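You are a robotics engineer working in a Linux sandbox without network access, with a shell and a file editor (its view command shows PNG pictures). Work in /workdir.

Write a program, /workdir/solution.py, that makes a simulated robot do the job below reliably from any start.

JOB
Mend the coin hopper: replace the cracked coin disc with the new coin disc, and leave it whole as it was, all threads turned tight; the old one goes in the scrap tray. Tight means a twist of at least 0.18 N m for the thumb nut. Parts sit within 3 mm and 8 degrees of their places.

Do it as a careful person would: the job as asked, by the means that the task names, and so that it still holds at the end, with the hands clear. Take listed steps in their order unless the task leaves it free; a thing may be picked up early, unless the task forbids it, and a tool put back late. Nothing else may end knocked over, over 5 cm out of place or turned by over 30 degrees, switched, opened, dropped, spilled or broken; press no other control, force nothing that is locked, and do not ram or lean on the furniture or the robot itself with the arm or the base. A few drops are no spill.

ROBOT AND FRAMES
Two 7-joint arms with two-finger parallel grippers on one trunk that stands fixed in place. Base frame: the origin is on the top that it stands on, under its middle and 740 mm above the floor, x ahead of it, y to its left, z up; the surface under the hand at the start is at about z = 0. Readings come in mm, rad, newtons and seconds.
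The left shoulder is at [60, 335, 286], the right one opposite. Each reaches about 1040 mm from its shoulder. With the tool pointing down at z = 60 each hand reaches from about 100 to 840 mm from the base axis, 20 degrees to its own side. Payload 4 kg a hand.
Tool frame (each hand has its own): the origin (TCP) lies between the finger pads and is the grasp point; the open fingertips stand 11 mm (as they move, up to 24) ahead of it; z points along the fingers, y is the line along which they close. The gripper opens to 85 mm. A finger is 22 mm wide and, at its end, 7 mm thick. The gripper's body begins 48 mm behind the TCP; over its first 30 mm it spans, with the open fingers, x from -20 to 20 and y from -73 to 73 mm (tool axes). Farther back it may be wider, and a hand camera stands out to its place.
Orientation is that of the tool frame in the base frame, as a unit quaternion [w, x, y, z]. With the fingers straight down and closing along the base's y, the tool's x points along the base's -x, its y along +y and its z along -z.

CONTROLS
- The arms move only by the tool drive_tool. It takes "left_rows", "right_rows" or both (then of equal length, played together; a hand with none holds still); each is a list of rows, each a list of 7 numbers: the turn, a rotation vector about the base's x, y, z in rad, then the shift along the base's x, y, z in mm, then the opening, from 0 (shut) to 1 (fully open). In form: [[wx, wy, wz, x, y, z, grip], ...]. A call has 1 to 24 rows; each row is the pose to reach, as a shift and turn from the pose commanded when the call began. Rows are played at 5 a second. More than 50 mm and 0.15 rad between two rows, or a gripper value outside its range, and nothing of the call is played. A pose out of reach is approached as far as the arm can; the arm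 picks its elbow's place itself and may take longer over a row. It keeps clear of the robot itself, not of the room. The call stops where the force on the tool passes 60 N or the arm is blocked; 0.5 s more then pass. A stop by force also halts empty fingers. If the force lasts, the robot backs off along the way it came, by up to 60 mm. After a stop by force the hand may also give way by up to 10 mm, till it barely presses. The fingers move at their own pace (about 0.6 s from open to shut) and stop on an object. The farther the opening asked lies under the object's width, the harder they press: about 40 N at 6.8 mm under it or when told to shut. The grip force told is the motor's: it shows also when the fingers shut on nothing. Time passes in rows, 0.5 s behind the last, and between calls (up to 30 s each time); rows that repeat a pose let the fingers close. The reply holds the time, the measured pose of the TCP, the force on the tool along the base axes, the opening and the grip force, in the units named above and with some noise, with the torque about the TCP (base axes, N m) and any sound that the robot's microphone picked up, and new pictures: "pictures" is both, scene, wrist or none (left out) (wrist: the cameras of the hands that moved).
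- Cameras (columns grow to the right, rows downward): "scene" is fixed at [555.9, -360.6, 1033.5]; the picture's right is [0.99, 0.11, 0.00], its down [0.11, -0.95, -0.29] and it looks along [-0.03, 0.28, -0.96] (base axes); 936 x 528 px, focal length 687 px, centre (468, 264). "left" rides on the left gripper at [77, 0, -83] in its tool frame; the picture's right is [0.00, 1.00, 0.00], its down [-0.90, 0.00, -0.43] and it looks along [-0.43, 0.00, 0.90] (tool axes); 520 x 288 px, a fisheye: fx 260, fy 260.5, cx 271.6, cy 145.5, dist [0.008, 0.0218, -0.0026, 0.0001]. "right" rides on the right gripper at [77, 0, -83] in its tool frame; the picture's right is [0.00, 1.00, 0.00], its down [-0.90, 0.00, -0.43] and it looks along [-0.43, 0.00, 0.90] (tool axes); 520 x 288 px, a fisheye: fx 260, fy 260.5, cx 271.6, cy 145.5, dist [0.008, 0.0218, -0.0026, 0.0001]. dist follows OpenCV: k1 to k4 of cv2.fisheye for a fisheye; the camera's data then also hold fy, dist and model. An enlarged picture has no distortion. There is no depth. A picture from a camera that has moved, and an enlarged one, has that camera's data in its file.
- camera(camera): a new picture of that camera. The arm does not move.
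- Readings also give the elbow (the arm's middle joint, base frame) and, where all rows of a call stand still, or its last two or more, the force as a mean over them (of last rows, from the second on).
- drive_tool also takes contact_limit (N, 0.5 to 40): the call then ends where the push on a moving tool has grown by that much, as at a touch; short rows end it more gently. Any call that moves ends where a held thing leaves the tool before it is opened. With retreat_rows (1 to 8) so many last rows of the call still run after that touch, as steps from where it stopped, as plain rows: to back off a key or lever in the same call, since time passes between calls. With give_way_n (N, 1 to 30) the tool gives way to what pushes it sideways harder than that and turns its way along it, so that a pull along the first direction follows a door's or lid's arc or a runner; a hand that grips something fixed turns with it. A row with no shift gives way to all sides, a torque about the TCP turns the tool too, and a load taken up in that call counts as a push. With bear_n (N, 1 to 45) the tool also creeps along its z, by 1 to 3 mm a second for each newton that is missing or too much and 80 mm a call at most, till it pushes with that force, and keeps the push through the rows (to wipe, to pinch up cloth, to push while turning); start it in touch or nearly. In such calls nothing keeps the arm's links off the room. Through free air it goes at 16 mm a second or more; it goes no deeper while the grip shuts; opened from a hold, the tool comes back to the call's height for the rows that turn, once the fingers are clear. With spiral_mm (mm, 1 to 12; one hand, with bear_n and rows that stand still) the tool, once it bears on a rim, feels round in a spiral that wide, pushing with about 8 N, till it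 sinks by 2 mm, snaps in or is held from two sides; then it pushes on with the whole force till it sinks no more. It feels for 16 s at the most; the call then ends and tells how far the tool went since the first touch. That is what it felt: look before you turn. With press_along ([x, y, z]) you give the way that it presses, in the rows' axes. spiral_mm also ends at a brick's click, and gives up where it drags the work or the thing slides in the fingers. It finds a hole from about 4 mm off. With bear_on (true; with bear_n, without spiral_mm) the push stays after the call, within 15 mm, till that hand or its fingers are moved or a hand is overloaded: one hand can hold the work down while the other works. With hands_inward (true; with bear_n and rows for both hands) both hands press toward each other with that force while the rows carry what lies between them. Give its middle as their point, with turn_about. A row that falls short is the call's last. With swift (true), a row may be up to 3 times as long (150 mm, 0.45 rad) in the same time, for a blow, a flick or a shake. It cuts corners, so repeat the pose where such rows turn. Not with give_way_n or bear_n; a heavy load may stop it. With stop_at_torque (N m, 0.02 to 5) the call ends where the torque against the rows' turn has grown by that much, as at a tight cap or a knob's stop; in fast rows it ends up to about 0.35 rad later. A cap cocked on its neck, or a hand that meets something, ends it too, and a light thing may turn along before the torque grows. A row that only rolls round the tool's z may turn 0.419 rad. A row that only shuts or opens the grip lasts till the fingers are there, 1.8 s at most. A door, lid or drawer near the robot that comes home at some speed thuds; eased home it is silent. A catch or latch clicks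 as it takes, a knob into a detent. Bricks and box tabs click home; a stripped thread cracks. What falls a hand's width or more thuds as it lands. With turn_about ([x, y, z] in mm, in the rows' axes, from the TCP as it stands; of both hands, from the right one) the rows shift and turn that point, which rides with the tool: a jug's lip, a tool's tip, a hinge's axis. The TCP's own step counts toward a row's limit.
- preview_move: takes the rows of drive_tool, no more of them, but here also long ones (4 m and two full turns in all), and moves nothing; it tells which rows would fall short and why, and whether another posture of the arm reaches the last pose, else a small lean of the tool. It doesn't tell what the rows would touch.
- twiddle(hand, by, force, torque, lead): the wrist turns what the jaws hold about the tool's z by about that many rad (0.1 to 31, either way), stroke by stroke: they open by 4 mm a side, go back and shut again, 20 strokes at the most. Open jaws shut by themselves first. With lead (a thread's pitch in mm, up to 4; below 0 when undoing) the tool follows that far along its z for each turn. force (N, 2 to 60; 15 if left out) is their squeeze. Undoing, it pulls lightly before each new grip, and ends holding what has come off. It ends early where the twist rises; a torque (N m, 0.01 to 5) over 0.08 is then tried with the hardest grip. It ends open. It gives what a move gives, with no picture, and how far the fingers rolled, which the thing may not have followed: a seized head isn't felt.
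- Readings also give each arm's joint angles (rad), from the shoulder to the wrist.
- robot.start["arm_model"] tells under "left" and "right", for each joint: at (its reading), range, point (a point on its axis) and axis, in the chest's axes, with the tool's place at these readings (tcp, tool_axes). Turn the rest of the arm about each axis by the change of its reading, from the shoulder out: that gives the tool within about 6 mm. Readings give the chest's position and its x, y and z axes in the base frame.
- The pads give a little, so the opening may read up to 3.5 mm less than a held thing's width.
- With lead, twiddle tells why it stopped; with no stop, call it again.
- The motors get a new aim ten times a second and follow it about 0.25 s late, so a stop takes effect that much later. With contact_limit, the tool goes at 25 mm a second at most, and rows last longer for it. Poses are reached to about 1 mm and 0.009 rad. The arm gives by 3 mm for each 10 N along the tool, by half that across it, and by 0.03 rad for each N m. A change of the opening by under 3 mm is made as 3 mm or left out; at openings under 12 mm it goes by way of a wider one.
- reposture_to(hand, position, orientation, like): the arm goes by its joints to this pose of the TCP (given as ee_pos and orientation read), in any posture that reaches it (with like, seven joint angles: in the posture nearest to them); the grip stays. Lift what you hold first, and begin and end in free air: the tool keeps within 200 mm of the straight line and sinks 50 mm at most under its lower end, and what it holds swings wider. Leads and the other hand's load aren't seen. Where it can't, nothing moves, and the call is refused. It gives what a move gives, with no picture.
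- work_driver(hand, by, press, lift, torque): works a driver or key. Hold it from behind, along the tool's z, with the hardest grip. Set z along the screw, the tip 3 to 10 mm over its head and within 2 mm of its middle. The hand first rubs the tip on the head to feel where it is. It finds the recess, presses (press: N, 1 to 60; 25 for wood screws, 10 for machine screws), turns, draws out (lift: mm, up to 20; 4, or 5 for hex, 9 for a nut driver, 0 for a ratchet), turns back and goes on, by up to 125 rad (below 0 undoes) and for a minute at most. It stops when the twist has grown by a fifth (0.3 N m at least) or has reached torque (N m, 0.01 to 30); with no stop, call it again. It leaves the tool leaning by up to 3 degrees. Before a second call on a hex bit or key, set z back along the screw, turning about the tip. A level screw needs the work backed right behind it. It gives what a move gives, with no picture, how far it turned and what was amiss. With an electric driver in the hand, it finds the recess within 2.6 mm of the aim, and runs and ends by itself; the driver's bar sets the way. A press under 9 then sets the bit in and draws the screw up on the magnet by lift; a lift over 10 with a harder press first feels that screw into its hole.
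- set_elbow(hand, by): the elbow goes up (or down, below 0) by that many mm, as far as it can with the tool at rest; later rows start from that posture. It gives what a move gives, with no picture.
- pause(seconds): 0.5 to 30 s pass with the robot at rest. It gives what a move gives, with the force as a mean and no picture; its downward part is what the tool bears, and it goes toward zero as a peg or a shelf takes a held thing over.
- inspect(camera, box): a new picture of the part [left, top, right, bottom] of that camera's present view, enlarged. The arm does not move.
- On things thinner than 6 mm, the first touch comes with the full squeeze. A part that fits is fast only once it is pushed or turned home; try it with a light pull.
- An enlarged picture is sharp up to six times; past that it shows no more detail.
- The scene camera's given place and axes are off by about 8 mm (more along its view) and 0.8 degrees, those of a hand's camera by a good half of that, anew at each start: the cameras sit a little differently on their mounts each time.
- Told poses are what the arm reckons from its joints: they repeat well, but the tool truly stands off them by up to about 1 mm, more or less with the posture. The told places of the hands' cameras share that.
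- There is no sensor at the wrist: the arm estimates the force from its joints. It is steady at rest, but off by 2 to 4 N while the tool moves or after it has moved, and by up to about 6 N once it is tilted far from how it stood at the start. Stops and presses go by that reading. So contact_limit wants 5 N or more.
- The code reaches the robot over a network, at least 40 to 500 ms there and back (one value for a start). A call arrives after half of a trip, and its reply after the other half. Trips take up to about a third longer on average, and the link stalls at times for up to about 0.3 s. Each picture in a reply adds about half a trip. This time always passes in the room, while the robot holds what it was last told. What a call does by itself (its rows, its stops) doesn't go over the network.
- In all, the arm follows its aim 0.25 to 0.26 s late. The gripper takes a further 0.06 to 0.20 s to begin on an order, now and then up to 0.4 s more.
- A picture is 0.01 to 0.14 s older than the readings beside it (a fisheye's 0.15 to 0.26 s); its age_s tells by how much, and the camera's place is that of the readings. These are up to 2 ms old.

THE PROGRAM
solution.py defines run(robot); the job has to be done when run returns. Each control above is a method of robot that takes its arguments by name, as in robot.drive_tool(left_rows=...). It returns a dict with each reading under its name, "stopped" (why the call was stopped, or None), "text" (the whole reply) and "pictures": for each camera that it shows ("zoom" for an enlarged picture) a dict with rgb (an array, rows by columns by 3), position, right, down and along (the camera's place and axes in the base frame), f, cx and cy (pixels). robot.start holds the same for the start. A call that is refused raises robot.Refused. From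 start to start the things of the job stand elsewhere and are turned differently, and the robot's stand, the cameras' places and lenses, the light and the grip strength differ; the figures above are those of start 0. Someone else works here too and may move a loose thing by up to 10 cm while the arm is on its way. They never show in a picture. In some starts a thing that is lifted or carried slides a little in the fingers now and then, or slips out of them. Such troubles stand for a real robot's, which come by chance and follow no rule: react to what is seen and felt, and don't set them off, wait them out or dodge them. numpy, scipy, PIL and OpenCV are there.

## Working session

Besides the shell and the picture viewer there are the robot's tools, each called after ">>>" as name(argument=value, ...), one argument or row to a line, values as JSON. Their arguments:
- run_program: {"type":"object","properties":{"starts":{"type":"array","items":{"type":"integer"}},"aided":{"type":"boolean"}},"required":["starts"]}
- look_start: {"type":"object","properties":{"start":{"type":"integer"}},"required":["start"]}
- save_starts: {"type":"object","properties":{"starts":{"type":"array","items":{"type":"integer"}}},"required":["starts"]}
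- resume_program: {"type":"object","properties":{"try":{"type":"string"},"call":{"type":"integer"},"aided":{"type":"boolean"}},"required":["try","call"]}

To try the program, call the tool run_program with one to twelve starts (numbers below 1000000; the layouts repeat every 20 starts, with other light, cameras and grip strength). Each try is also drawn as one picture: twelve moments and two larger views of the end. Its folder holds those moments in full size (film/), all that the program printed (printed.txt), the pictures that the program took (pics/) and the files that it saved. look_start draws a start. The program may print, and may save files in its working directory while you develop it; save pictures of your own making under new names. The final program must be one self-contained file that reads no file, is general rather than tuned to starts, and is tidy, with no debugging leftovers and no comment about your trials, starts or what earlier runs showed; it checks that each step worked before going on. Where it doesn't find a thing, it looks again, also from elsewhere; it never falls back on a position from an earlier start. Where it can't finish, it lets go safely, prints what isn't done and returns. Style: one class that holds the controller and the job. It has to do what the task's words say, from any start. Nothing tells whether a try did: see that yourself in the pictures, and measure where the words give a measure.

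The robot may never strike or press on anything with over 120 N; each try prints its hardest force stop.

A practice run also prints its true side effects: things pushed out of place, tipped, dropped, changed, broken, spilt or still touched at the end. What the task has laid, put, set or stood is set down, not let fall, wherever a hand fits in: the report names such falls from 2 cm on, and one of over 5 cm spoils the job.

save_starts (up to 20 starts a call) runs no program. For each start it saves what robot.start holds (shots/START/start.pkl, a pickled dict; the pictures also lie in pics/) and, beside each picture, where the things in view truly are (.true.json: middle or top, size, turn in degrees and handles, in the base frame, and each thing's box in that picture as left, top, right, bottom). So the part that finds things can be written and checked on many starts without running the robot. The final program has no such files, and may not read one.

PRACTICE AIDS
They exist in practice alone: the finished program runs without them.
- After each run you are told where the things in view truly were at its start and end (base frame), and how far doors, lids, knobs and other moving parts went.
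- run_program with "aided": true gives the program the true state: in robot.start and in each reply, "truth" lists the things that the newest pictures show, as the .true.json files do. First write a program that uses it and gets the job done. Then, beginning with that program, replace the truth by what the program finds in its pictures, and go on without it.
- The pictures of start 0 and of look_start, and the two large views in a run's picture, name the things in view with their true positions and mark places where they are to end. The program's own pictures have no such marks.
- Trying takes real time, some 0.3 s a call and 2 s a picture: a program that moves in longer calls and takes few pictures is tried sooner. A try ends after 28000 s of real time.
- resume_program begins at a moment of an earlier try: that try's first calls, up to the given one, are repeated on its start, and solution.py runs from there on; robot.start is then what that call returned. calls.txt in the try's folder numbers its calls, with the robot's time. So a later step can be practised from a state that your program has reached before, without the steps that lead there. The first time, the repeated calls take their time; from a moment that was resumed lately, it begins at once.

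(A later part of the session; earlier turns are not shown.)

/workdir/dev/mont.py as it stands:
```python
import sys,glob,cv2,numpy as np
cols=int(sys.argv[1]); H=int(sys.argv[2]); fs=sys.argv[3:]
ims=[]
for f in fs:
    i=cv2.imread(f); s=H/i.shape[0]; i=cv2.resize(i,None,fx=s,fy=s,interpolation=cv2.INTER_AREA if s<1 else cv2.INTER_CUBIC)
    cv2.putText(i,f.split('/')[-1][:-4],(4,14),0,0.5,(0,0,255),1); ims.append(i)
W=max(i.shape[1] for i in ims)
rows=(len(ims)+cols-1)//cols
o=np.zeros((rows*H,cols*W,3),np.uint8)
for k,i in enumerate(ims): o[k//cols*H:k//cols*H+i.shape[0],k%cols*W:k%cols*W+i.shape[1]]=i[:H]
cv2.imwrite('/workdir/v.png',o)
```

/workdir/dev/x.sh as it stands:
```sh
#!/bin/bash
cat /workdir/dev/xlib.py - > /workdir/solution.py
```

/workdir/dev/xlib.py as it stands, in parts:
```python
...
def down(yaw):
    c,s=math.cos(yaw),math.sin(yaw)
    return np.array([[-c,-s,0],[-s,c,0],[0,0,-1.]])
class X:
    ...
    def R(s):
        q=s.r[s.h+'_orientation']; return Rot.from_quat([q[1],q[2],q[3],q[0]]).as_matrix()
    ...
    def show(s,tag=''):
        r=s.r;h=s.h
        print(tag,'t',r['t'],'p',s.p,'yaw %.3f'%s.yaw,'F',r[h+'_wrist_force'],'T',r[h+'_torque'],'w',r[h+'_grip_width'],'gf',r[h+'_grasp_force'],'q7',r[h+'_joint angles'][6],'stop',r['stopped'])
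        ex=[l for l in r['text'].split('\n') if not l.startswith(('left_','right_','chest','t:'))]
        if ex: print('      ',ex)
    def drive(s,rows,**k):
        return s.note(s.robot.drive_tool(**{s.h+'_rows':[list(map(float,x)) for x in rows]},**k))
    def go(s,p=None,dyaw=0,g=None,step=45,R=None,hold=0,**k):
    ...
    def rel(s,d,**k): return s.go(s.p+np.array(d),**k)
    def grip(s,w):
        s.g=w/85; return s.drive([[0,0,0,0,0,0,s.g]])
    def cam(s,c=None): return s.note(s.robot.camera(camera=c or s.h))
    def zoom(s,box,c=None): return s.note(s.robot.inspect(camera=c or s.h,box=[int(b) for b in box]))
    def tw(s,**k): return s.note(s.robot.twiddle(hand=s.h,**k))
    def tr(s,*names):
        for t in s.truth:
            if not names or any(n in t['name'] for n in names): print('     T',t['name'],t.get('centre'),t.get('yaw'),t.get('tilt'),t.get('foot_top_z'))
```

View /workdir/v.png

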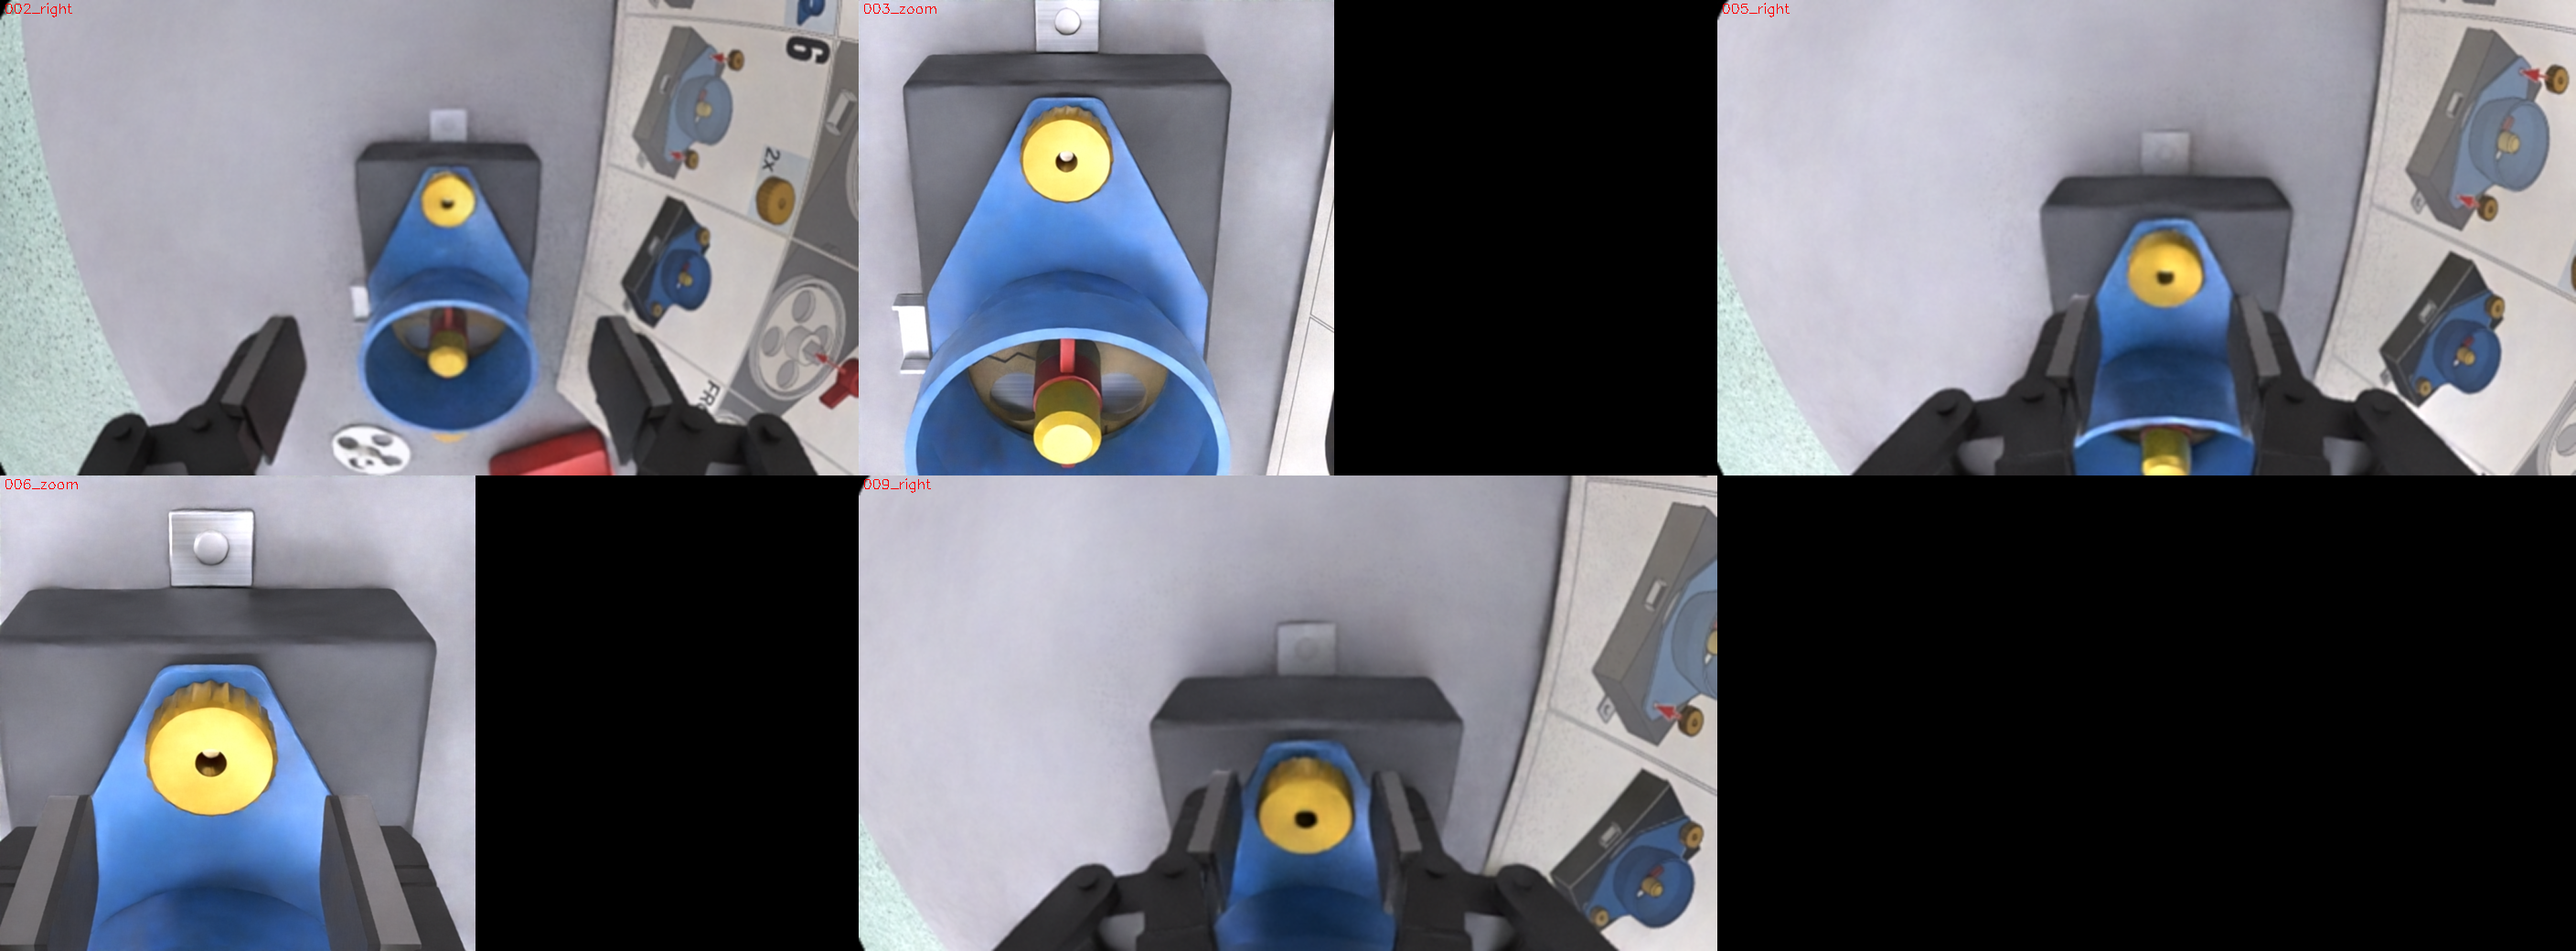

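View /workdir/runs/003_start0/film.png

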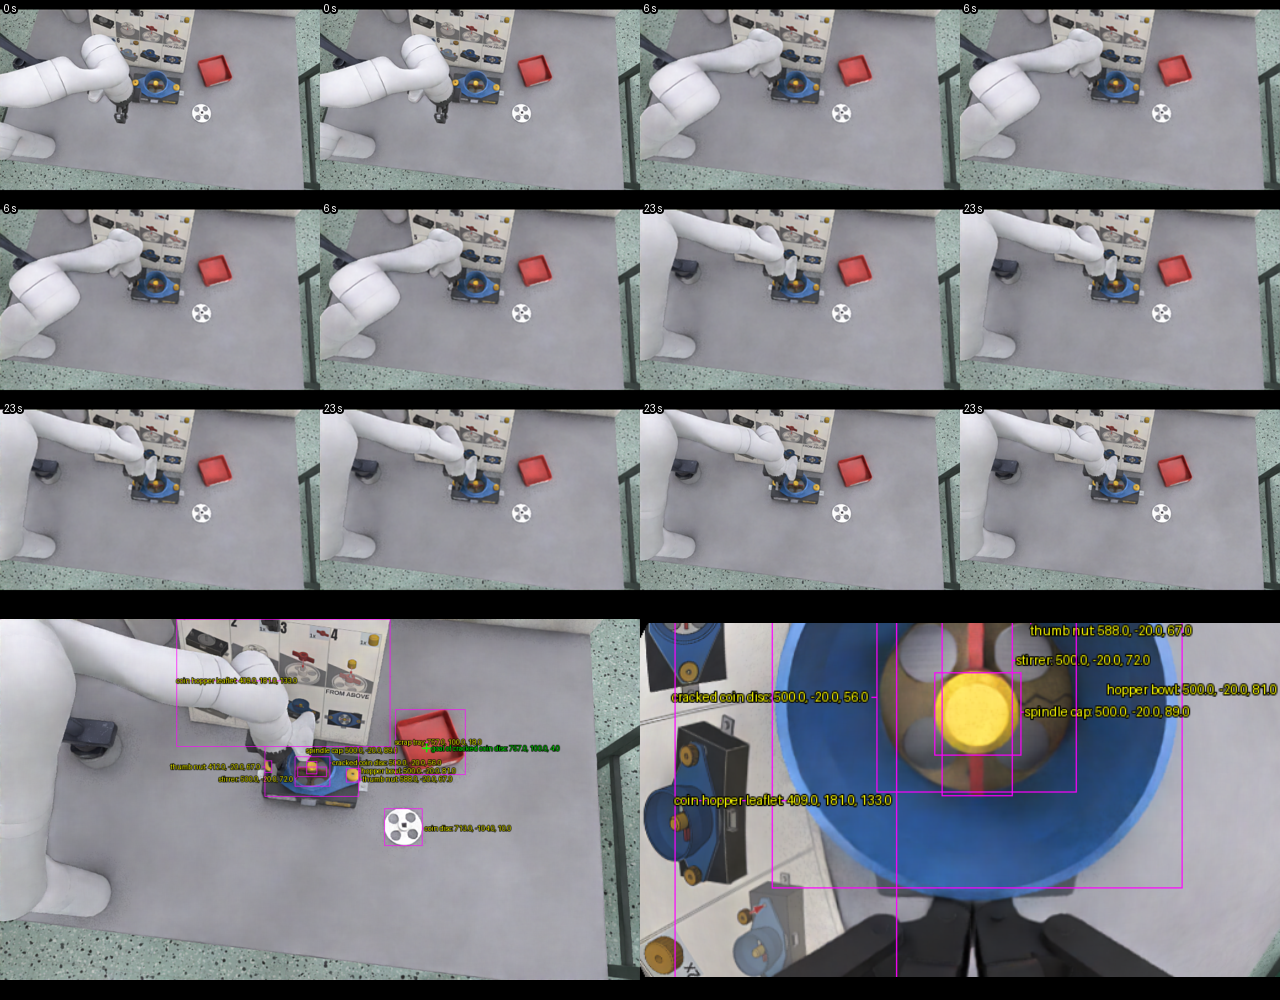

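```bash
cd /workdir; dev/x.sh <<'E'
def run(robot):
    x=X(robot)
    x.go([412,-20,200]); x.go([412,-20,125],g=40)
    x.go([412,-20,84],step=15,contact_limit=8); x.show('down')
    x.grip(26); x.show('grip');  x.zoom([200,130,360,230])
    for i in range(8):
        r=x.tw(by=-3.14,force=30,lead=-1); x.show('tw'); x.cam(); x.tr('nut')
        if r['stopped']: break
    x.rel([0,0,40]); x.show(); x.cam(); x.tr('nut'); x.zoom([200,100,360,230])
E
```

```text
(no output)
```

>>> run_program(
  starts=[0],
  aided=true,
)

```text
start 0: the program ran to its end; ended at 62 s after 10 calls; force stops 0; side effects: none; picture: runs/004_start0/film.png
truly, at the start (base frame, mm): coin disc middle [713.0, -104.0, 10.0], turned 101.0 degrees; stirrer middle [500.0, -20.0, 72.0], turned 0.0 degrees; hopper bowl middle [500.0, -20.0, 81.0], turned 0.0 degrees; spindle cap middle [500.0, -20.0, 89.0], turned 0.0 degrees; thumb nut middle [412.0, -20.0, 67.0], turned 0.0 degrees; thumb nut middle [588.0, -20.0, 67.0], turned 0.0 degrees; cracked coin disc middle [500.0, -20.0, 56.0], turned 0.0 degrees; scrap top [757.0, 100.0, 4.0], turned 23.0 degrees; coin hopper leaflet middle [409.0, 181.0, 133.0], turned -2.0 degrees
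truly, at the end (base frame, mm): coin disc middle [713.0, -104.0, 10.0], turned 101.0 degrees; stirrer middle [500.0, -20.0, 72.0], turned 0.0 degrees; hopper bowl middle [500.0, -20.0, 81.0], turned 0.0 degrees; spindle cap middle [500.0, -20.0, 89.0], turned 0.0 degrees; thumb nut middle [412.0, -20.0, 67.0], turned 109.0 degrees; thumb nut middle [588.0, -20.0, 67.0], turned 0.0 degrees; cracked coin disc middle [500.0, -20.0, 56.0], turned 0.0 degrees; scrap top [757.0, 100.0, 4.0], turned 23.0 degrees; coin hopper leaflet middle [409.0, 181.0, 133.0], turned -2.0 degrees; scrap tray middle [757.0, 100.0, 18.0], turned 23.0 degrees
down t 5.3 p [412.  -20.4  83.5] yaw -0.002 F [0.4, -0.7, 1.2] T [0.04, -0.17, 0.11] w 39.6 gf 0.0 q7 1.943 stop None
       ["right joints allow a turn about the tool's z of: [6.283, -1.571]"]
grip t 6.5 p [412.2 -20.3  83.8] yaw -0.002 F [0.5, -0.7, 1.4] T [0.05, -0.18, 0.1] w 26.4 gf 3.0 q7 1.943 stop None
       ["right joints allow a turn about the tool's z of: [6.283, -1.571]"]
tw t 59.6 p [414.1 -19.4 116.4] yaw -1.211 F [0.6, -0.4, 2.0] T [0.02, -0.16, 0.08] w 85.6 gf 1.1 q7 0.915 stop the force on the tool changed by as much as was asked; the commanded pose is now the measured one
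       ['stopped: the force on the tool changed by as much as was asked; the commanded pose is now the measured one', 'fingers rolled: -1.937', 'strokes: 3']
     T thumb nut [412.0, -20.0, 67.0] 109.0 0 [58.0, 75.0]
     T thumb nut [588.0, -20.0, 67.0] 0.0 0 [58.0, 75.0]
 t 61.1 p [414.6 -19.4 155.7] yaw -1.210 F [-0.7, -0.2, -1.7] T [0.07, -0.41, 0.03] w 26.4 gf 0.0 q7 0.951 stop None
       ["right joints allow a turn about the tool's z of: [5.236, -2.793]"]
     T thumb nut [412.0, -20.0, 67.0] 109.0 0 [58.0, 75.0]
     T thumb nut [588.0, -20.0, 67.0] 0.0 0 [58.0, 75.0]
```

```bash
cd /workdir; dev/x.sh <<'E'
def proj(c,P):
    d=np.array(P)-c['position']; z=d@c['along']
    return np.array([c['cx']+c['f']*(d@c['right'])/z,c['cy']+c['f']*(d@c['down'])/z])
def run(robot):
    x=X(robot)
    x.go([600,-250,350],R=Rot.from_rotvec([0,-math.pi/2,0]).as_matrix()@down(0)); x.show()
    sc=robot.start['pictures']['scene']
    for w in (85,36,26,4):
        x.grip(w)
        u=proj(sc,x.p-x.R[:,2]*50)
        r=x.zoom([u[0]-140,u[1]-90,u[0]+120,u[1]+90],'scene'); c=r['pictures']['zoom']
        # rectified to tool plane, 4 px/mm
        ys=np.arange(-85,85,.25); zs=np.arange(-120,45,.25)
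        P=x.p+ys[None,:,None]*x.R[:,1]+zs[:,None,None]*x.R[:,2]
        d=P-c['position']; z=d@c['along']
        im=cv2.remap(c['rgb'],(c['cx']+c['f']*(d@c['right'])/z).astype('f4'),(c['cy']+c['f']*(d@c['down'])/z).astype('f4'),cv2.INTER_LINEAR)
        im=np.ascontiguousarray((255*(im/255.)**0.6).astype('u1')[...,::-1])
        for k in range(-80,81,10): cv2.line(im,(int((k+85)*4),0),(int((k+85)*4),660),(0,0,255) if k==0 else (0,200,200),1)
        for k in range(-120,41,10): cv2.line(im,(0,int((k+120)*4)),(680,int((k+120)*4)),(0,0,255) if k==0 else (0,200,200),1)
        cv2.imwrite(f'g{w}.png',im)
E
```

```text
(no output)
```

>>> run_program(
  starts=[0],
  aided=true,
)

```text
start 0: the program ran to its end; ended at 10 s after 9 calls; force stops 0; side effects: none; picture: runs/005_start0/film.png
truly, at the start (base frame, mm): coin disc middle [713.0, -104.0, 10.0], turned 101.0 degrees; stirrer middle [500.0, -20.0, 72.0], turned 0.0 degrees; hopper bowl middle [500.0, -20.0, 81.0], turned 0.0 degrees; spindle cap middle [500.0, -20.0, 89.0], turned 0.0 degrees; thumb nut middle [412.0, -20.0, 67.0], turned 0.0 degrees; thumb nut middle [588.0, -20.0, 67.0], turned 0.0 degrees; cracked coin disc middle [500.0, -20.0, 56.0], turned 0.0 degrees; scrap top [757.0, 100.0, 4.0], turned 23.0 degrees; coin hopper leaflet middle [409.0, 181.0, 133.0], turned -2.0 degrees
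truly, at the end (base frame, mm): coin disc middle [713.0, -104.0, 10.0], turned 101.0 degrees; stirrer middle [500.0, -20.0, 72.0], turned 0.0 degrees; hopper bowl middle [500.0, -20.0, 81.0], turned 0.0 degrees; spindle cap middle [500.0, -20.0, 89.0], turned 0.0 degrees; thumb nut middle [412.0, -20.0, 67.0], turned 0.0 degrees; thumb nut middle [588.0, -20.0, 67.0], turned 0.0 degrees; cracked coin disc middle [500.0, -20.0, 56.0], turned 0.0 degrees; scrap top [757.0, 100.0, 4.0], turned 23.0 degrees; coin hopper leaflet middle [409.0, 181.0, 133.0], turned -2.0 degrees
 t 4.6 p [ 599.7 -249.1  350.4] yaw -3.142 F [-0.9, 0.2, 2.7] T [-0.14, 0.46, 0.2] w 85.2 gf 0.0 q7 0.335 stop None
       ["right joints allow a turn about the tool's z of: [4.887, -3.665]"]
```

```bash
cd /workdir; d=$(ls -d runs/*|tail -1); ls $d; python3 dev/mont.py 2 660 $d/g85.png $d/g36.png $d/g26.png $d/g4.png
```

```text
calls.txt
film
film.png
g26.png
g36.png
g4.png
g85.png
pics
printed.txt
solution.py
```

View /workdir/v.png

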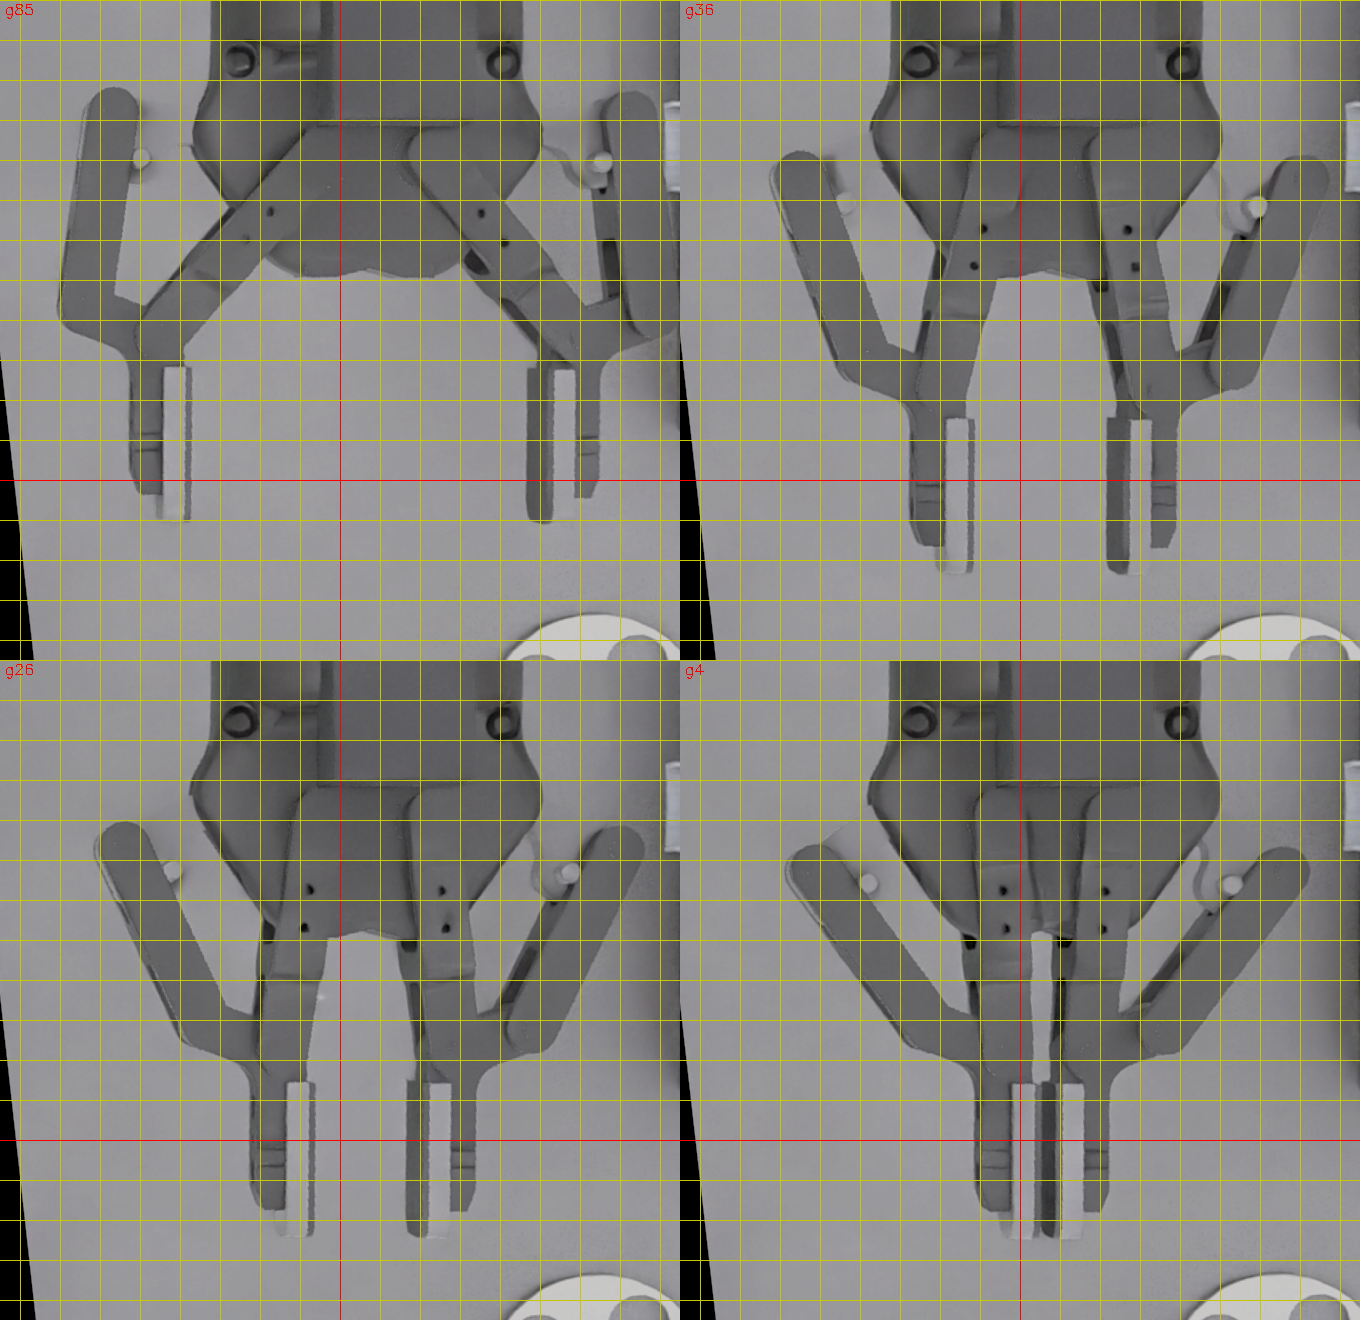

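```bash
cd /workdir; dev/x.sh <<'E'
def run(robot):
    x=X(robot)
    x.go([412,-20,200]); x.go([412,-20,125],g=38)
    x.go([412,-20,91],step=15,contact_limit=8); x.show('down')
    x.grip(24); x.show('grip')
    for i in range(12):
        r=x.tw(by=-3.14,force=30,lead=-1); x.show('tw'); x.cam(); x.tr('nut')
        if r['stopped']: break
    x.g=x.r['right_grip_width']/85 if x.r['right_grasp_force']<5 else 0.25
    x.rel([0,0,40]); x.show(); x.cam(); x.tr('nut'); x.zoom([200,100,360,230])
E
```

```text
(no output)
```

>>> run_program(
  starts=[0],
  aided=true,
)

```text
start 0: the program ran to its end; ended at 360 s after 31 calls; force stops 0; side effects: none; picture: runs/006_start0/film.png
truly, at the start (base frame, mm): coin disc middle [713.0, -104.0, 10.0], turned 101.0 degrees; stirrer middle [500.0, -20.0, 72.0], turned 0.0 degrees; hopper bowl middle [500.0, -20.0, 81.0], turned 0.0 degrees; spindle cap middle [500.0, -20.0, 89.0], turned 0.0 degrees; thumb nut middle [412.0, -20.0, 67.0], turned 0.0 degrees; thumb nut middle [588.0, -20.0, 67.0], turned 0.0 degrees; cracked coin disc middle [500.0, -20.0, 56.0], turned 0.0 degrees; scrap top [757.0, 100.0, 4.0], turned 23.0 degrees; coin hopper leaflet middle [409.0, 181.0, 133.0], turned -2.0 degrees
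truly, at the end (base frame, mm): coin disc middle [713.0, -104.0, 10.0], turned 101.0 degrees; stirrer middle [500.0, -20.0, 72.0], turned 0.0 degrees; hopper bowl middle [500.0, -20.0, 81.0], turned 0.0 degrees; spindle cap middle [500.0, -20.0, 89.0], turned 0.0 degrees; thumb nut middle [412.0, -20.0, 73.0], turned -1.0 degrees; thumb nut middle [588.0, -20.0, 67.0], turned 0.0 degrees; cracked coin disc middle [500.0, -20.0, 56.0], turned 0.0 degrees; scrap top [757.0, 100.0, 4.0], turned 23.0 degrees; coin hopper leaflet middle [409.0, 181.0, 133.0], turned -2.0 degrees; scrap tray middle [757.0, 100.0, 18.0], turned 23.0 degrees
-0.6] T [0.34, -0.1, 0.01] w 41.5 gf 0.0 q7 2.772 stop None
       ['fingers rolled: -3.142', 'strokes: 3']
     T thumb nut [412.0, -20.0, 69.0] -180.0 0 [61.0, 78.0]
     T thumb nut [588.0, -20.0, 67.0] 0.0 0 [58.0, 75.0]
tw t 178.4 p [412.2 -20.4  93.8] yaw 1.059 F [0.8, -0.4, 0.2] T [0.12, -0.02, -0.02] w 41.5 gf 0.1 q7 2.759 stop None
       ['fingers rolled: -3.142', 'strokes: 3']
     T thumb nut [412.0, -20.0, 70.0] -1.0 0 [61.0, 78.0]
     T thumb nut [588.0, -20.0, 67.0] 0.0 0 [58.0, 75.0]
tw t 208.3 p [412.  -20.5  94.3] yaw 1.062 F [-0.7, -0.8, 1.0] T [0.14, -0.09, -0.04] w 41.5 gf 0.0 q7 2.754 stop None
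       ['fingers rolled: -3.142', 'strokes: 3']
     T thumb nut [412.0, -20.0, 70.0] -180.0 0 [62.0, 79.0]
     T thumb nut [588.0, -20.0, 67.0] 0.0 0 [58.0, 75.0]
tw t 238.5 p [412.2 -19.6  94.9] yaw 1.054 F [1.9, -0.3, 0.3] T [0.11, 0.16, 0.09] w 41.5 gf 0.0 q7 2.745 stop None
       ['fingers rolled: -3.142', 'strokes: 3']
     T thumb nut [412.0, -20.0, 71.0] 0.0 0 [62.0, 79.0]
     T thumb nut [588.0, -20.0, 67.0] 0.0 0 [58.0, 75.0]
tw t 268.8 p [412.2 -20.2  95.4] yaw 1.054 F [0.1, 0.6, -1.8] T [-0.14, -0.02, -0.07] w 41.5 gf 0.0 q7 2.752 stop None
       ['fingers rolled: -3.142', 'strokes: 3']
     T thumb nut [412.0, -20.0, 71.0] 180.0 0 [63.0, 80.0]
     T thumb nut [588.0, -20.0, 67.0] 0.0 0 [58.0, 75.0]
tw t 299.0 p [412.5 -19.9  95.4] yaw 1.054 F [0.9, -0.6, -1.3] T [0.17, -0.1, 0.11] w 41.5 gf 0.1 q7 2.759 stop None
       ['fingers rolled: -3.142', 'strokes: 3']
     T thumb nut [412.0, -20.0, 72.0] 0.0 0 [63.0, 80.0]
     T thumb nut [588.0, -20.0, 67.0] 0.0 0 [58.0, 75.0]
tw t 329.1 p [412.1 -20.6  96.5] yaw 1.059 F [1.4, 0.3, 0.4] T [-0.18, 0.14, -0.09] w 41.5 gf 0.1 q7 2.761 stop None
       ['fingers rolled: -3.142', 'strokes: 3']
     T thumb nut [412.0, -20.0, 72.0] 179.0 0 [64.0, 81.0]
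     T thumb nut [588.0, -20.0, 67.0] 0.0 0 [58.0, 75.0]
tw t 358.9 p [412.3 -20.2  96.8] yaw 1.059 F [-0.1, -0.3, -0.7] T [-0.08, -0.19, 0.01] w 41.5 gf 0.2 q7 2.756 stop None
       ['fingers rolled: -3.142', 'strokes: 3']
     T thumb nut [412.0, -20.0, 73.0] -1.0 0 [64.0, 81.0]
     T thumb nut [588.0, -20.0, 67.0] 0.0 0 [58.0, 75.0]
 t 359.9 p [411.9 -20.6 136.9] yaw 1.059 F [0.7, -0.6, -0.9] T [0.01, 0.0, -0.18] w 41.5 gf 0.1 q7 2.801 stop None
       ["right joints allow a turn about the tool's z of: [6.283, -0.524]"]
     T thumb nut [412.0, -20.0, 73.0] -1.0 0 [64.0, 81.0]
     T thumb nut [588.0, -20.0, 67.0] 0.0 0 [58.0, 75.0]
```

```bash
cd /workdir; head -c 1500 runs/006_start0/printed.txt; cat >> dev/xlib.py <<'E'
import time
def roll(x,ang,dz,step=0.4,**k):
    n=int(math.ceil(abs(ang)/step))
    return x.drive([[0,0,ang*(i+1)/n,0,0,dz*(i+1)/n,x.g] for i in range(n)],**k)
E
dev/x.sh <<'E'
def run(robot):
    x=X(robot); t0=time.time()
    x.go([412,-20,200],dyaw=-4.0); x.show(); x.go([412,-20,125],g=36)
    x.go([412,-20,91],step=15,contact_limit=8); x.show('down')
    for i in range(14):
        x.grip(23); x.show('grip')
        roll(x,5.0,5/6.283); x.show('roll')
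        x.rel([0,0,0]); 
        x.cam(); x.tr('nut'); print('real',time.time()-t0)
        x.grip(35); roll(x,-5.0,0); x.show('back')
E
```

```text
down t 6.4 p [412.1 -20.3  90.8] yaw -0.002 F [0.8, -0.1, 0.8] T [-0.02, 0.03, 0.12] w 37.6 gf 0.0 q7 1.95 stop None
       ["right joints allow a turn about the tool's z of: [6.283, -1.571]"]
grip t 7.5 p [412.1 -20.4  91. ] yaw -0.002 F [0.8, -0.1, 0.8] T [0.05, 0.07, 0.09] w 26.4 gf 20.1 q7 1.95 stop None
       ["right joints allow a turn about the tool's z of: [6.283, -1.571]"]
tw t 27.2 p [411.8 -20.8  91.3] yaw 1.047 F [0.2, 0.2, -0.8] T [0.11, -0.03, -0.1] w 40.8 gf 0.2 q7 2.789 stop None
       ['fingers rolled: -3.142', 'strokes: 2']
     T thumb nut [412.0, -20.0, 67.0] 180.0 0 [59.0, 76.0]
     T thumb nut [588.0, -20.0, 67.0] 0.0 0 [58.0, 75.0]
tw t 57.4 p [412.1 -20.4  91.7] yaw 1.047 F [0.1, -0.2, 0.3] T [0.17, 0.13, -0.16] w 41.5 gf 0.0 q7 2.773 stop None
       ['fingers rolled: -3.142', 'strokes: 3']
     T thumb nut [412.0, -20.0, 68.0] 0.0 0 [59.0, 76.0]
     T thumb nut [588.0, -20.0, 67.0] 0.0 0 [58.0, 75.0]
tw t 87.6 p [412.8 -19.4  92.8] yaw 1.057 F [-1.2, 0.8, 0.7] T [-0.08, -0.25, -0.2] w 41.5 gf 0.0 q7 2.777 stop None
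       ['fingers rolled: -3.142', 'strokes: 3']
     T thumb nut [412.0, -20.0, 68.0] -180.0 0 [60.0, 77.0]
     T thumb nut [588.0, -20.0, 67.0] 0.0 0 [58.0, 75.0]
tw t 117.8 p [412.7 -19.9  93.8] yaw 1.056 F [0.3, -1.1, -0.2] T [0.25, -0.08, -0.01] w 41.5 gf 0.1 q7 2.777 stop None
       ['fingers rolled: -3.142', 'strokes: 3']
     T thumb nut [412.0, -20.0, 69.0] 0.0 0 [60.0, 77.0]
     T thumb nut [588.0, -20.0, 67.0] 0.0 0 [58.0,
```

>>> run_program(
  starts=[0],
  aided=true,
)

```text
start 0: the program ran to its end; ended at 183 s after 88 calls; force stops 0; side effects: none; picture: runs/007_start0/film.png
truly, at the start (base frame, mm): coin disc middle [713.0, -104.0, 10.0], turned 101.0 degrees; stirrer middle [500.0, -20.0, 72.0], turned 0.0 degrees; hopper bowl middle [500.0, -20.0, 81.0], turned 0.0 degrees; spindle cap middle [500.0, -20.0, 89.0], turned 0.0 degrees; thumb nut middle [412.0, -20.0, 67.0], turned 0.0 degrees; thumb nut middle [588.0, -20.0, 67.0], turned 0.0 degrees; cracked coin disc middle [500.0, -20.0, 56.0], turned 0.0 degrees; scrap top [757.0, 100.0, 4.0], turned 23.0 degrees; coin hopper leaflet middle [409.0, 181.0, 133.0], turned -2.0 degrees
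truly, at the end (base frame, mm): coin disc middle [713.0, -104.0, 10.0], turned 101.0 degrees; stirrer middle [500.0, -20.0, 72.0], turned 0.0 degrees; hopper bowl middle [500.0, -20.0, 81.0], turned 0.0 degrees; spindle cap middle [500.0, -20.0, 89.0], turned 0.0 degrees; thumb nut middle [412.0, -20.0, 73.0], turned 57.0 degrees; thumb nut middle [588.0, -20.0, 67.0], turned 0.0 degrees; cracked coin disc middle [500.0, -20.0, 56.0], turned 0.0 degrees; scrap top [757.0, 100.0, 4.0], turned 23.0 degrees; coin hopper leaflet middle [409.0, 181.0, 133.0], turned -2.0 degrees; scrap tray middle [757.0, 100.0, 18.0], turned 23.0 degrees
0, 74.0] -88.0 3 [64.0, 83.0]
     T thumb nut [588.0, -20.0, 67.0] 0.0 0 [58.0, 75.0]
real 271.050653219223
back t 146.2 p [412.2 -19.7 100. ] yaw 2.277 F [0.0, -1.2, -0.9] T [0.26, -0.02, 0.05] w 35.2 gf 0.0 q7 -0.822 stop None
       ["right joints allow a turn about the tool's z of: [2.443, -5.585]"]
grip t 147.2 p [411.5 -19.9  99.6] yaw 2.280 F [-0.4, -1.4, -1.5] T [0.21, -0.03, 0.15] w 26.8 gf 19.7 q7 -0.82 stop None
       ["right joints allow a turn about the tool's z of: [2.443, -5.585]"]
roll t 151.8 p [412.4 -20.1 100.2] yaw 1.002 F [0.6, -1.5, -2.5] T [0.3, 0.02, -0.05] w 26.8 gf 20.1 q7 2.522 stop None
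       ["right joints allow a turn about the tool's z of: [6.283, -0.698]"]
     T thumb nut [412.0, -20.0, 73.0] -159.0 1 [64.0, 82.0]
     T thumb nut [588.0, -20.0, 67.0] 0.0 0 [58.0, 75.0]
real 290.7507891654968
back t 158.5 p [411.5 -19.5 100.2] yaw 2.281 F [0.6, -0.5, -1.3] T [0.01, -0.13, 0.0] w 35.2 gf 0.1 q7 -0.841 stop None
       ["right joints allow a turn about the tool's z of: [2.443, -5.585]"]
grip t 159.7 p [411.7 -19.8 100. ] yaw 2.283 F [0.9, -0.8, -1.3] T [0.06, -0.11, -0.04] w 26.8 gf 19.2 q7 -0.841 stop None
       ["right joints allow a turn about the tool's z of: [2.443, -5.585]"]
roll t 164.3 p [412.5 -19.5 101.1] yaw 0.999 F [1.3, 0.7, 0.2] T [0.25, -0.16, -0.1] w 26.8 gf 19.2 q7 2.484 stop None
       ["right joints allow a turn about the tool's z of: [6.283, -0.698]"]
     T thumb nut [412.0, -20.0, 74.0] 128.0 4 [64.0, 83.0]
     T thumb nut [588.0, -20.0, 67.0] 0.0 0 [58.0, 75.0]
real 313.26738142967224
back t 170.8 p [411.2 -19.6 101.6] yaw 2.279 F [-0.9, 0.8, -1.1] T [-0.11, -0.16, 0.1] w 35.2 gf 0.0 q7 -0.775 stop None
       ["right joints allow a turn about the tool's z of: [2.443, -5.585]"]
grip t 171.9 p [411.3 -19.9 101.2] yaw 2.281 F [-0.6, 0.2, -1.3] T [-0.05, -0.14, -0.02] w 26.8 gf 19.6 q7 -0.775 stop None
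       ["right joints allow a turn about the tool's z of: [2.443, -5.585]"]
roll t 176.3 p [412.1 -20.2 102.6] yaw 0.999 F [0.9, -1.0, -2.2] T [0.2, 0.04, -0.01] w 26.8 gf 19.5 q7 2.484 stop None
       ["right joints allow a turn about the tool's z of: [6.283, -0.698]"]
     T thumb nut [412.0, -20.0, 74.0] 56.0 0 [65.0, 82.0]
     T thumb nut [588.0, -20.0, 67.0] 0.0 0 [58.0, 75.0]
real 334.6642954349518
back t 183.0 p [412.  -20.  102.2] yaw 2.283 F [-0.5, -0.6, -1.1] T [0.25, -0.16, -0.02] w 35.2 gf 0.1 q7 -0.785 stop None
       ["right joints allow a turn about the tool's z of: [2.443, -5.585]"]
```

```bash
cd /workdir; d=$(ls -d runs/*|tail -1); grep -v "588.0\|joints allow" $d/printed.txt | cut -c1-150
```

```text
 t 7.2 p [412.4 -20.  199.6] yaw 2.277 F [1.4, -0.3, -1.4] T [0.05, 0.17, 0.1] w 85.2 gf 0.0 q7 -1.539 stop None
down t 10.7 p [411.4 -19.9  90.8] yaw 2.280 F [1.0, 0.2, -0.2] T [0.13, 0.04, 0.24] w 35.5 gf 0.0 q7 -1.527 stop None
grip t 12.0 p [411.6 -19.7  91.1] yaw 2.280 F [0.7, 0.0, 0.6] T [0.08, 0.03, 0.21] w 28.1 gf 22.7 q7 -1.525 stop None
roll t 16.8 p [412.4 -19.9  92.1] yaw 1.001 F [3.1, -1.4, 1.3] T [0.23, 0.17, -0.15] w 26.8 gf 19.2 q7 2.423 stop None
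     T thumb nut [412.0, -20.0, 67.0] -87.0 0 [59.0, 76.0]
real 33.69370484352112
back t 24.0 p [411.5 -19.4  91.8] yaw 2.284 F [0.1, -0.7, 1.1] T [0.24, -0.1, 0.08] w 35.2 gf 0.0 q7 -0.75 stop None
grip t 25.0 p [411.7 -19.6  91.7] yaw 2.284 F [0.1, -0.6, 1.2] T [0.31, -0.16, 0.11] w 26.8 gf 19.4 q7 -0.75 stop None
roll t 29.4 p [412.2 -20.   92.5] yaw 0.999 F [-0.8, -0.3, -0.6] T [-0.23, -0.15, 0.17] w 26.8 gf 18.5 q7 2.47 stop None
     T thumb nut [412.0, -20.0, 68.0] -159.0 0 [60.0, 77.0]
real 60.92235279083252
back t 36.2 p [411.4 -19.6  92.6] yaw 2.281 F [0.4, 0.0, 0.6] T [0.01, 0.07, -0.01] w 35.2 gf 0.1 q7 -0.754 stop None
grip t 37.2 p [411.9 -19.6  92.5] yaw 2.281 F [-0.2, -0.6, 0.9] T [0.06, -0.03, 0.08] w 26.8 gf 19.3 q7 -0.754 stop None
roll t 41.6 p [412.2 -20.2  93.1] yaw 0.999 F [-2.0, -2.1, 0.2] T [-0.03, -0.34, -0.06] w 26.8 gf 19.6 q7 2.477 stop None
     T thumb nut [412.0, -20.0, 69.0] 129.0 0 [60.0, 77.0]
real 85.73859024047852
back t 48.1 p [412.3 -19.3  93.5] yaw 2.277 F [1.7, -0.3, -0.3] T [0.04, 0.09, 0.1] w 35.2 gf 0.1 q7 -0.752 stop None
grip t 49.3 p [412.1 -20.1  93.1] yaw 2.279 F [2.1, -0.7, -1.8] T [0.03, 0.21, 0.01] w 26.8 gf 19.2 q7 -0.75 stop None
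roll t 53.7 p [412.2 -20.5  94. ] yaw 1.006 F [-2.2, -2.6, -0.6] T [0.04, -0.1, 0.05] w 26.8 gf 19.1 q7 2.48 stop None
     T thumb nut [412.0, -20.0, 70.0] 57.0 0 [61.0, 78.0]
real 109.18427276611328
back t 60.3 p [411.3 -19.8  93.8] yaw 2.284 F [1.8, -0.2, 0.0] T [0.01, 0.06, 0.05] w 35.2 gf 0.0 q7 -0.752 stop None
grip t 61.4 p [411.9 -20.   94. ] yaw 2.284 F [1.9, 0.0, -0.7] T [-0.03, 0.03, 0.09] w 26.8 gf 18.7 q7 -0.752 stop None
roll t 65.8 p [412.6 -20.2  94.6] yaw 0.999 F [-1.3, 1.0, -0.6] T [-0.43, -0.11, 0.07] w 26.8 gf 18.9 q7 2.473 stop None
     T thumb nut [412.0, -20.0, 70.0] -15.0 0 [62.0, 79.0]
real 132.06373119354248
back t 72.5 p [412.2 -19.8  94.8] yaw 2.284 F [0.4, -1.2, -0.1] T [0.26, -0.04, 0.15] w 35.2 gf 0.1 q7 -0.75 stop None
grip t 73.7 p [412.3 -20.1  94.6] yaw 2.284 F [0.7, -1.1, -0.5] T [0.25, 0.06, 0.15] w 26.8 gf 19.1 q7 -0.75 stop None
roll t 78.1 p [412.1 -20.6  95.5] yaw 0.999 F [-1.3, -3.0, -3.7] T [0.13, -0.1, 0.16] w 26.8 gf 19.0 q7 2.487 stop None
     T thumb nut [412.0, -20.0, 71.0] -87.0 0 [63.0, 80.0]
real 155.43805122375488
back t 85.3 p [411.8 -19.5  95.8] yaw 2.280 F [1.0, 1.0, 1.1] T [0.03, -0.02, 0.21] w 35.2 gf 0.1 q7 -0.819 stop None
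grip t 86.5 p [411.9 -20.   95.3] yaw 2.280 F [0.6, 0.8, 1.2] T [-0.01, -0.1, 0.15] w 26.8 gf 18.6 q7 -0.819 stop None
roll t 90.9 p [412.2 -20.2  96.2] yaw 1.002 F [-1.5, -0.9, -0.6] T [-0.02, 0.07, -0.07] w 26.8 gf 19.4 q7 2.496 stop None
     T thumb nut [412.0, -20.0, 72.0] -159.0 0 [64.0, 81.0]
real 179.3223888874054
back t 97.6 p [411.7 -19.4  96.5] yaw 2.283 F [0.4, -0.1, 0.4] T [0.18, -0.02, 0.05] w 35.2 gf 0.0 q7 -0.819 stop None
grip t 98.7 p [411.7 -19.4  96.5] yaw 2.281 F [0.5, -0.9, 0.4] T [0.28, 0.03, -0.01] w 26.8 gf 18.9 q7 -0.822 stop None
roll t 103.1 p [412.  -19.7  97.5] yaw 0.999 F [0.1, -0.8, -1.1] T [0.05, -0.26, 0.01] w 26.8 gf 19.4 q7 2.501 stop None
     T thumb nut [412.0, -20.0, 73.0] 128.0 1 [64.0, 81.0]
real 201.7671685218811
back t 110.1 p [412.  -19.5  97.3] yaw 2.275 F [0.9, 0.1, -2.3] T [0.12, -0.02, 0.05] w 35.2 gf 0.0 q7 -0.778 stop None
grip t 111.1 p [411.7 -19.7  97.3] yaw 2.280 F [1.1, -0.2, -2.0] T [0.08, -0.05, -0.03] w 26.8 gf 19.4 q7 -0.777 stop None
roll t 115.5 p [412.2 -20.2  97.9] yaw 1.002 F [0.6, 1.2, 0.7] T [-0.16, 0.08, 0.03] w 26.8 gf 19.0 q7 2.471 stop None
     T thumb nut [412.0, -20.0, 73.0] 56.0 0 [64.0, 82.0]
real 224.93990921974182
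back t 122.0 p [411.6 -19.2  98.2] yaw 2.277 F [1.5, -1.5, -1.5] T [0.29, 0.22, 0.01] w 35.2 gf 0.0 q7 -0.824 stop None
grip t 123.1 p [411.5 -20.1  97.7] yaw 2.280 F [0.9, -0.3, -1.3] T [0.13, 0.04, 0.06] w 26.8 gf 19.1 q7 -0.82 stop None
roll t 127.5 p [412.7 -20.2  98.9] yaw 0.997 F [1.2, 1.2, 1.0] T [0.0, 0.12, 0.02] w 26.8 gf 18.9 q7 2.503 stop None
     T thumb nut [412.0, -20.0, 73.0] -16.0 0 [65.0, 82.0]
real 247.14563465118408
back t 134.1 p [411.5 -19.3  98.8] yaw 2.283 F [1.3, 0.4, -1.2] T [-0.01, 0.19, -0.09] w 35.2 gf 0.0 q7 -0.771 stop None
grip t 135.1 p [412.  -19.8  98.8] yaw 2.281 F [1.0, 1.5, -1.0] T [-0.14, 0.11, 0.0] w 26.8 gf 19.2 q7 -0.773 stop None
roll t 139.6 p [412.7 -19.9 100. ] yaw 0.994 F [-0.1, 0.4, -1.4] T [0.11, -0.18, -0.01] w 26.8 gf 19.6 q7 2.47 stop None
     T thumb nut [412.0, -20.0, 74.0] -88.0 3 [64.0, 83.0]
real 271.050653219223
back t 146.2 p [412.2 -19.7 100. ] yaw 2.277 F [0.0, -1.2, -0.9] T [0.26, -0.02, 0.05] w 35.2 gf 0.0 q7 -0.822 stop None
grip t 147.2 p [411.5 -19.9  99.6] yaw 2.280 F [-0.4, -1.4, -1.5] T [0.21, -0.03, 0.15] w 26.8 gf 19.7 q7 -0.82 stop None
roll t 151.8 p [412.4 -20.1 100.2] yaw 1.002 F [0.6, -1.5, -2.5] T [0.3, 0.02, -0.05] w 26.8 gf 20.1 q7 2.522 stop None
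     T thumb nut [412.0, -20.0, 73.0] -159.0 1 [64.0, 82.0]
real 290.7507891654968
back t 158.5 p [411.5 -19.5 100.2] yaw 2.281 F [0.6, -0.5, -1.3] T [0.01, -0.13, 0.0] w 35.2 gf 0.1 q7 -0.841 stop None
grip t 159.7 p [411.7 -19.8 100. ] yaw 2.283 F [0.9, -0.8, -1.3] T [0.06, -0.11, -0.04] w 26.8 gf 19.2 q7 -0.841 stop None
roll t 164.3 p [412.5 -19.5 101.1] yaw 0.999 F [1.3, 0.7, 0.2] T [0.25, -0.16, -0.1] w 26.8 gf 19.2 q7 2.484 stop None
     T thumb nut [412.0, -20.0, 74.0] 128.0 4 [64.0, 83.0]
real 313.26738142967224
back t 170.8 p [411.2 -19.6 101.6] yaw 2.279 F [-0.9, 0.8, -1.1] T [-0.11, -0.16, 0.1] w 35.2 gf 0.0 q7 -0.775 stop None
grip t 171.9 p [411.3 -19.9 101.2] yaw 2.281 F [-0.6, 0.2, -1.3] T [-0.05, -0.14, -0.02] w 26.8 gf 19.6 q7 -0.775 stop None
roll t 176.3 p [412.1 -20.2 102.6] yaw 0.999 F [0.9, -1.0, -2.2] T [0.2, 0.04, -0.01] w 26.8 gf 19.5 q7 2.484 stop None
     T thumb nut [412.0, -20.0, 74.0] 56.0 0 [65.0, 82.0]
real 334.6642954349518
back t 183.0 p [412.  -20.  102.2] yaw 2.283 F [-0.5, -0.6, -1.1] T [0.25, -0.16, -0.02] w 35.2 gf 0.1 q7 -0.785 stop None
```

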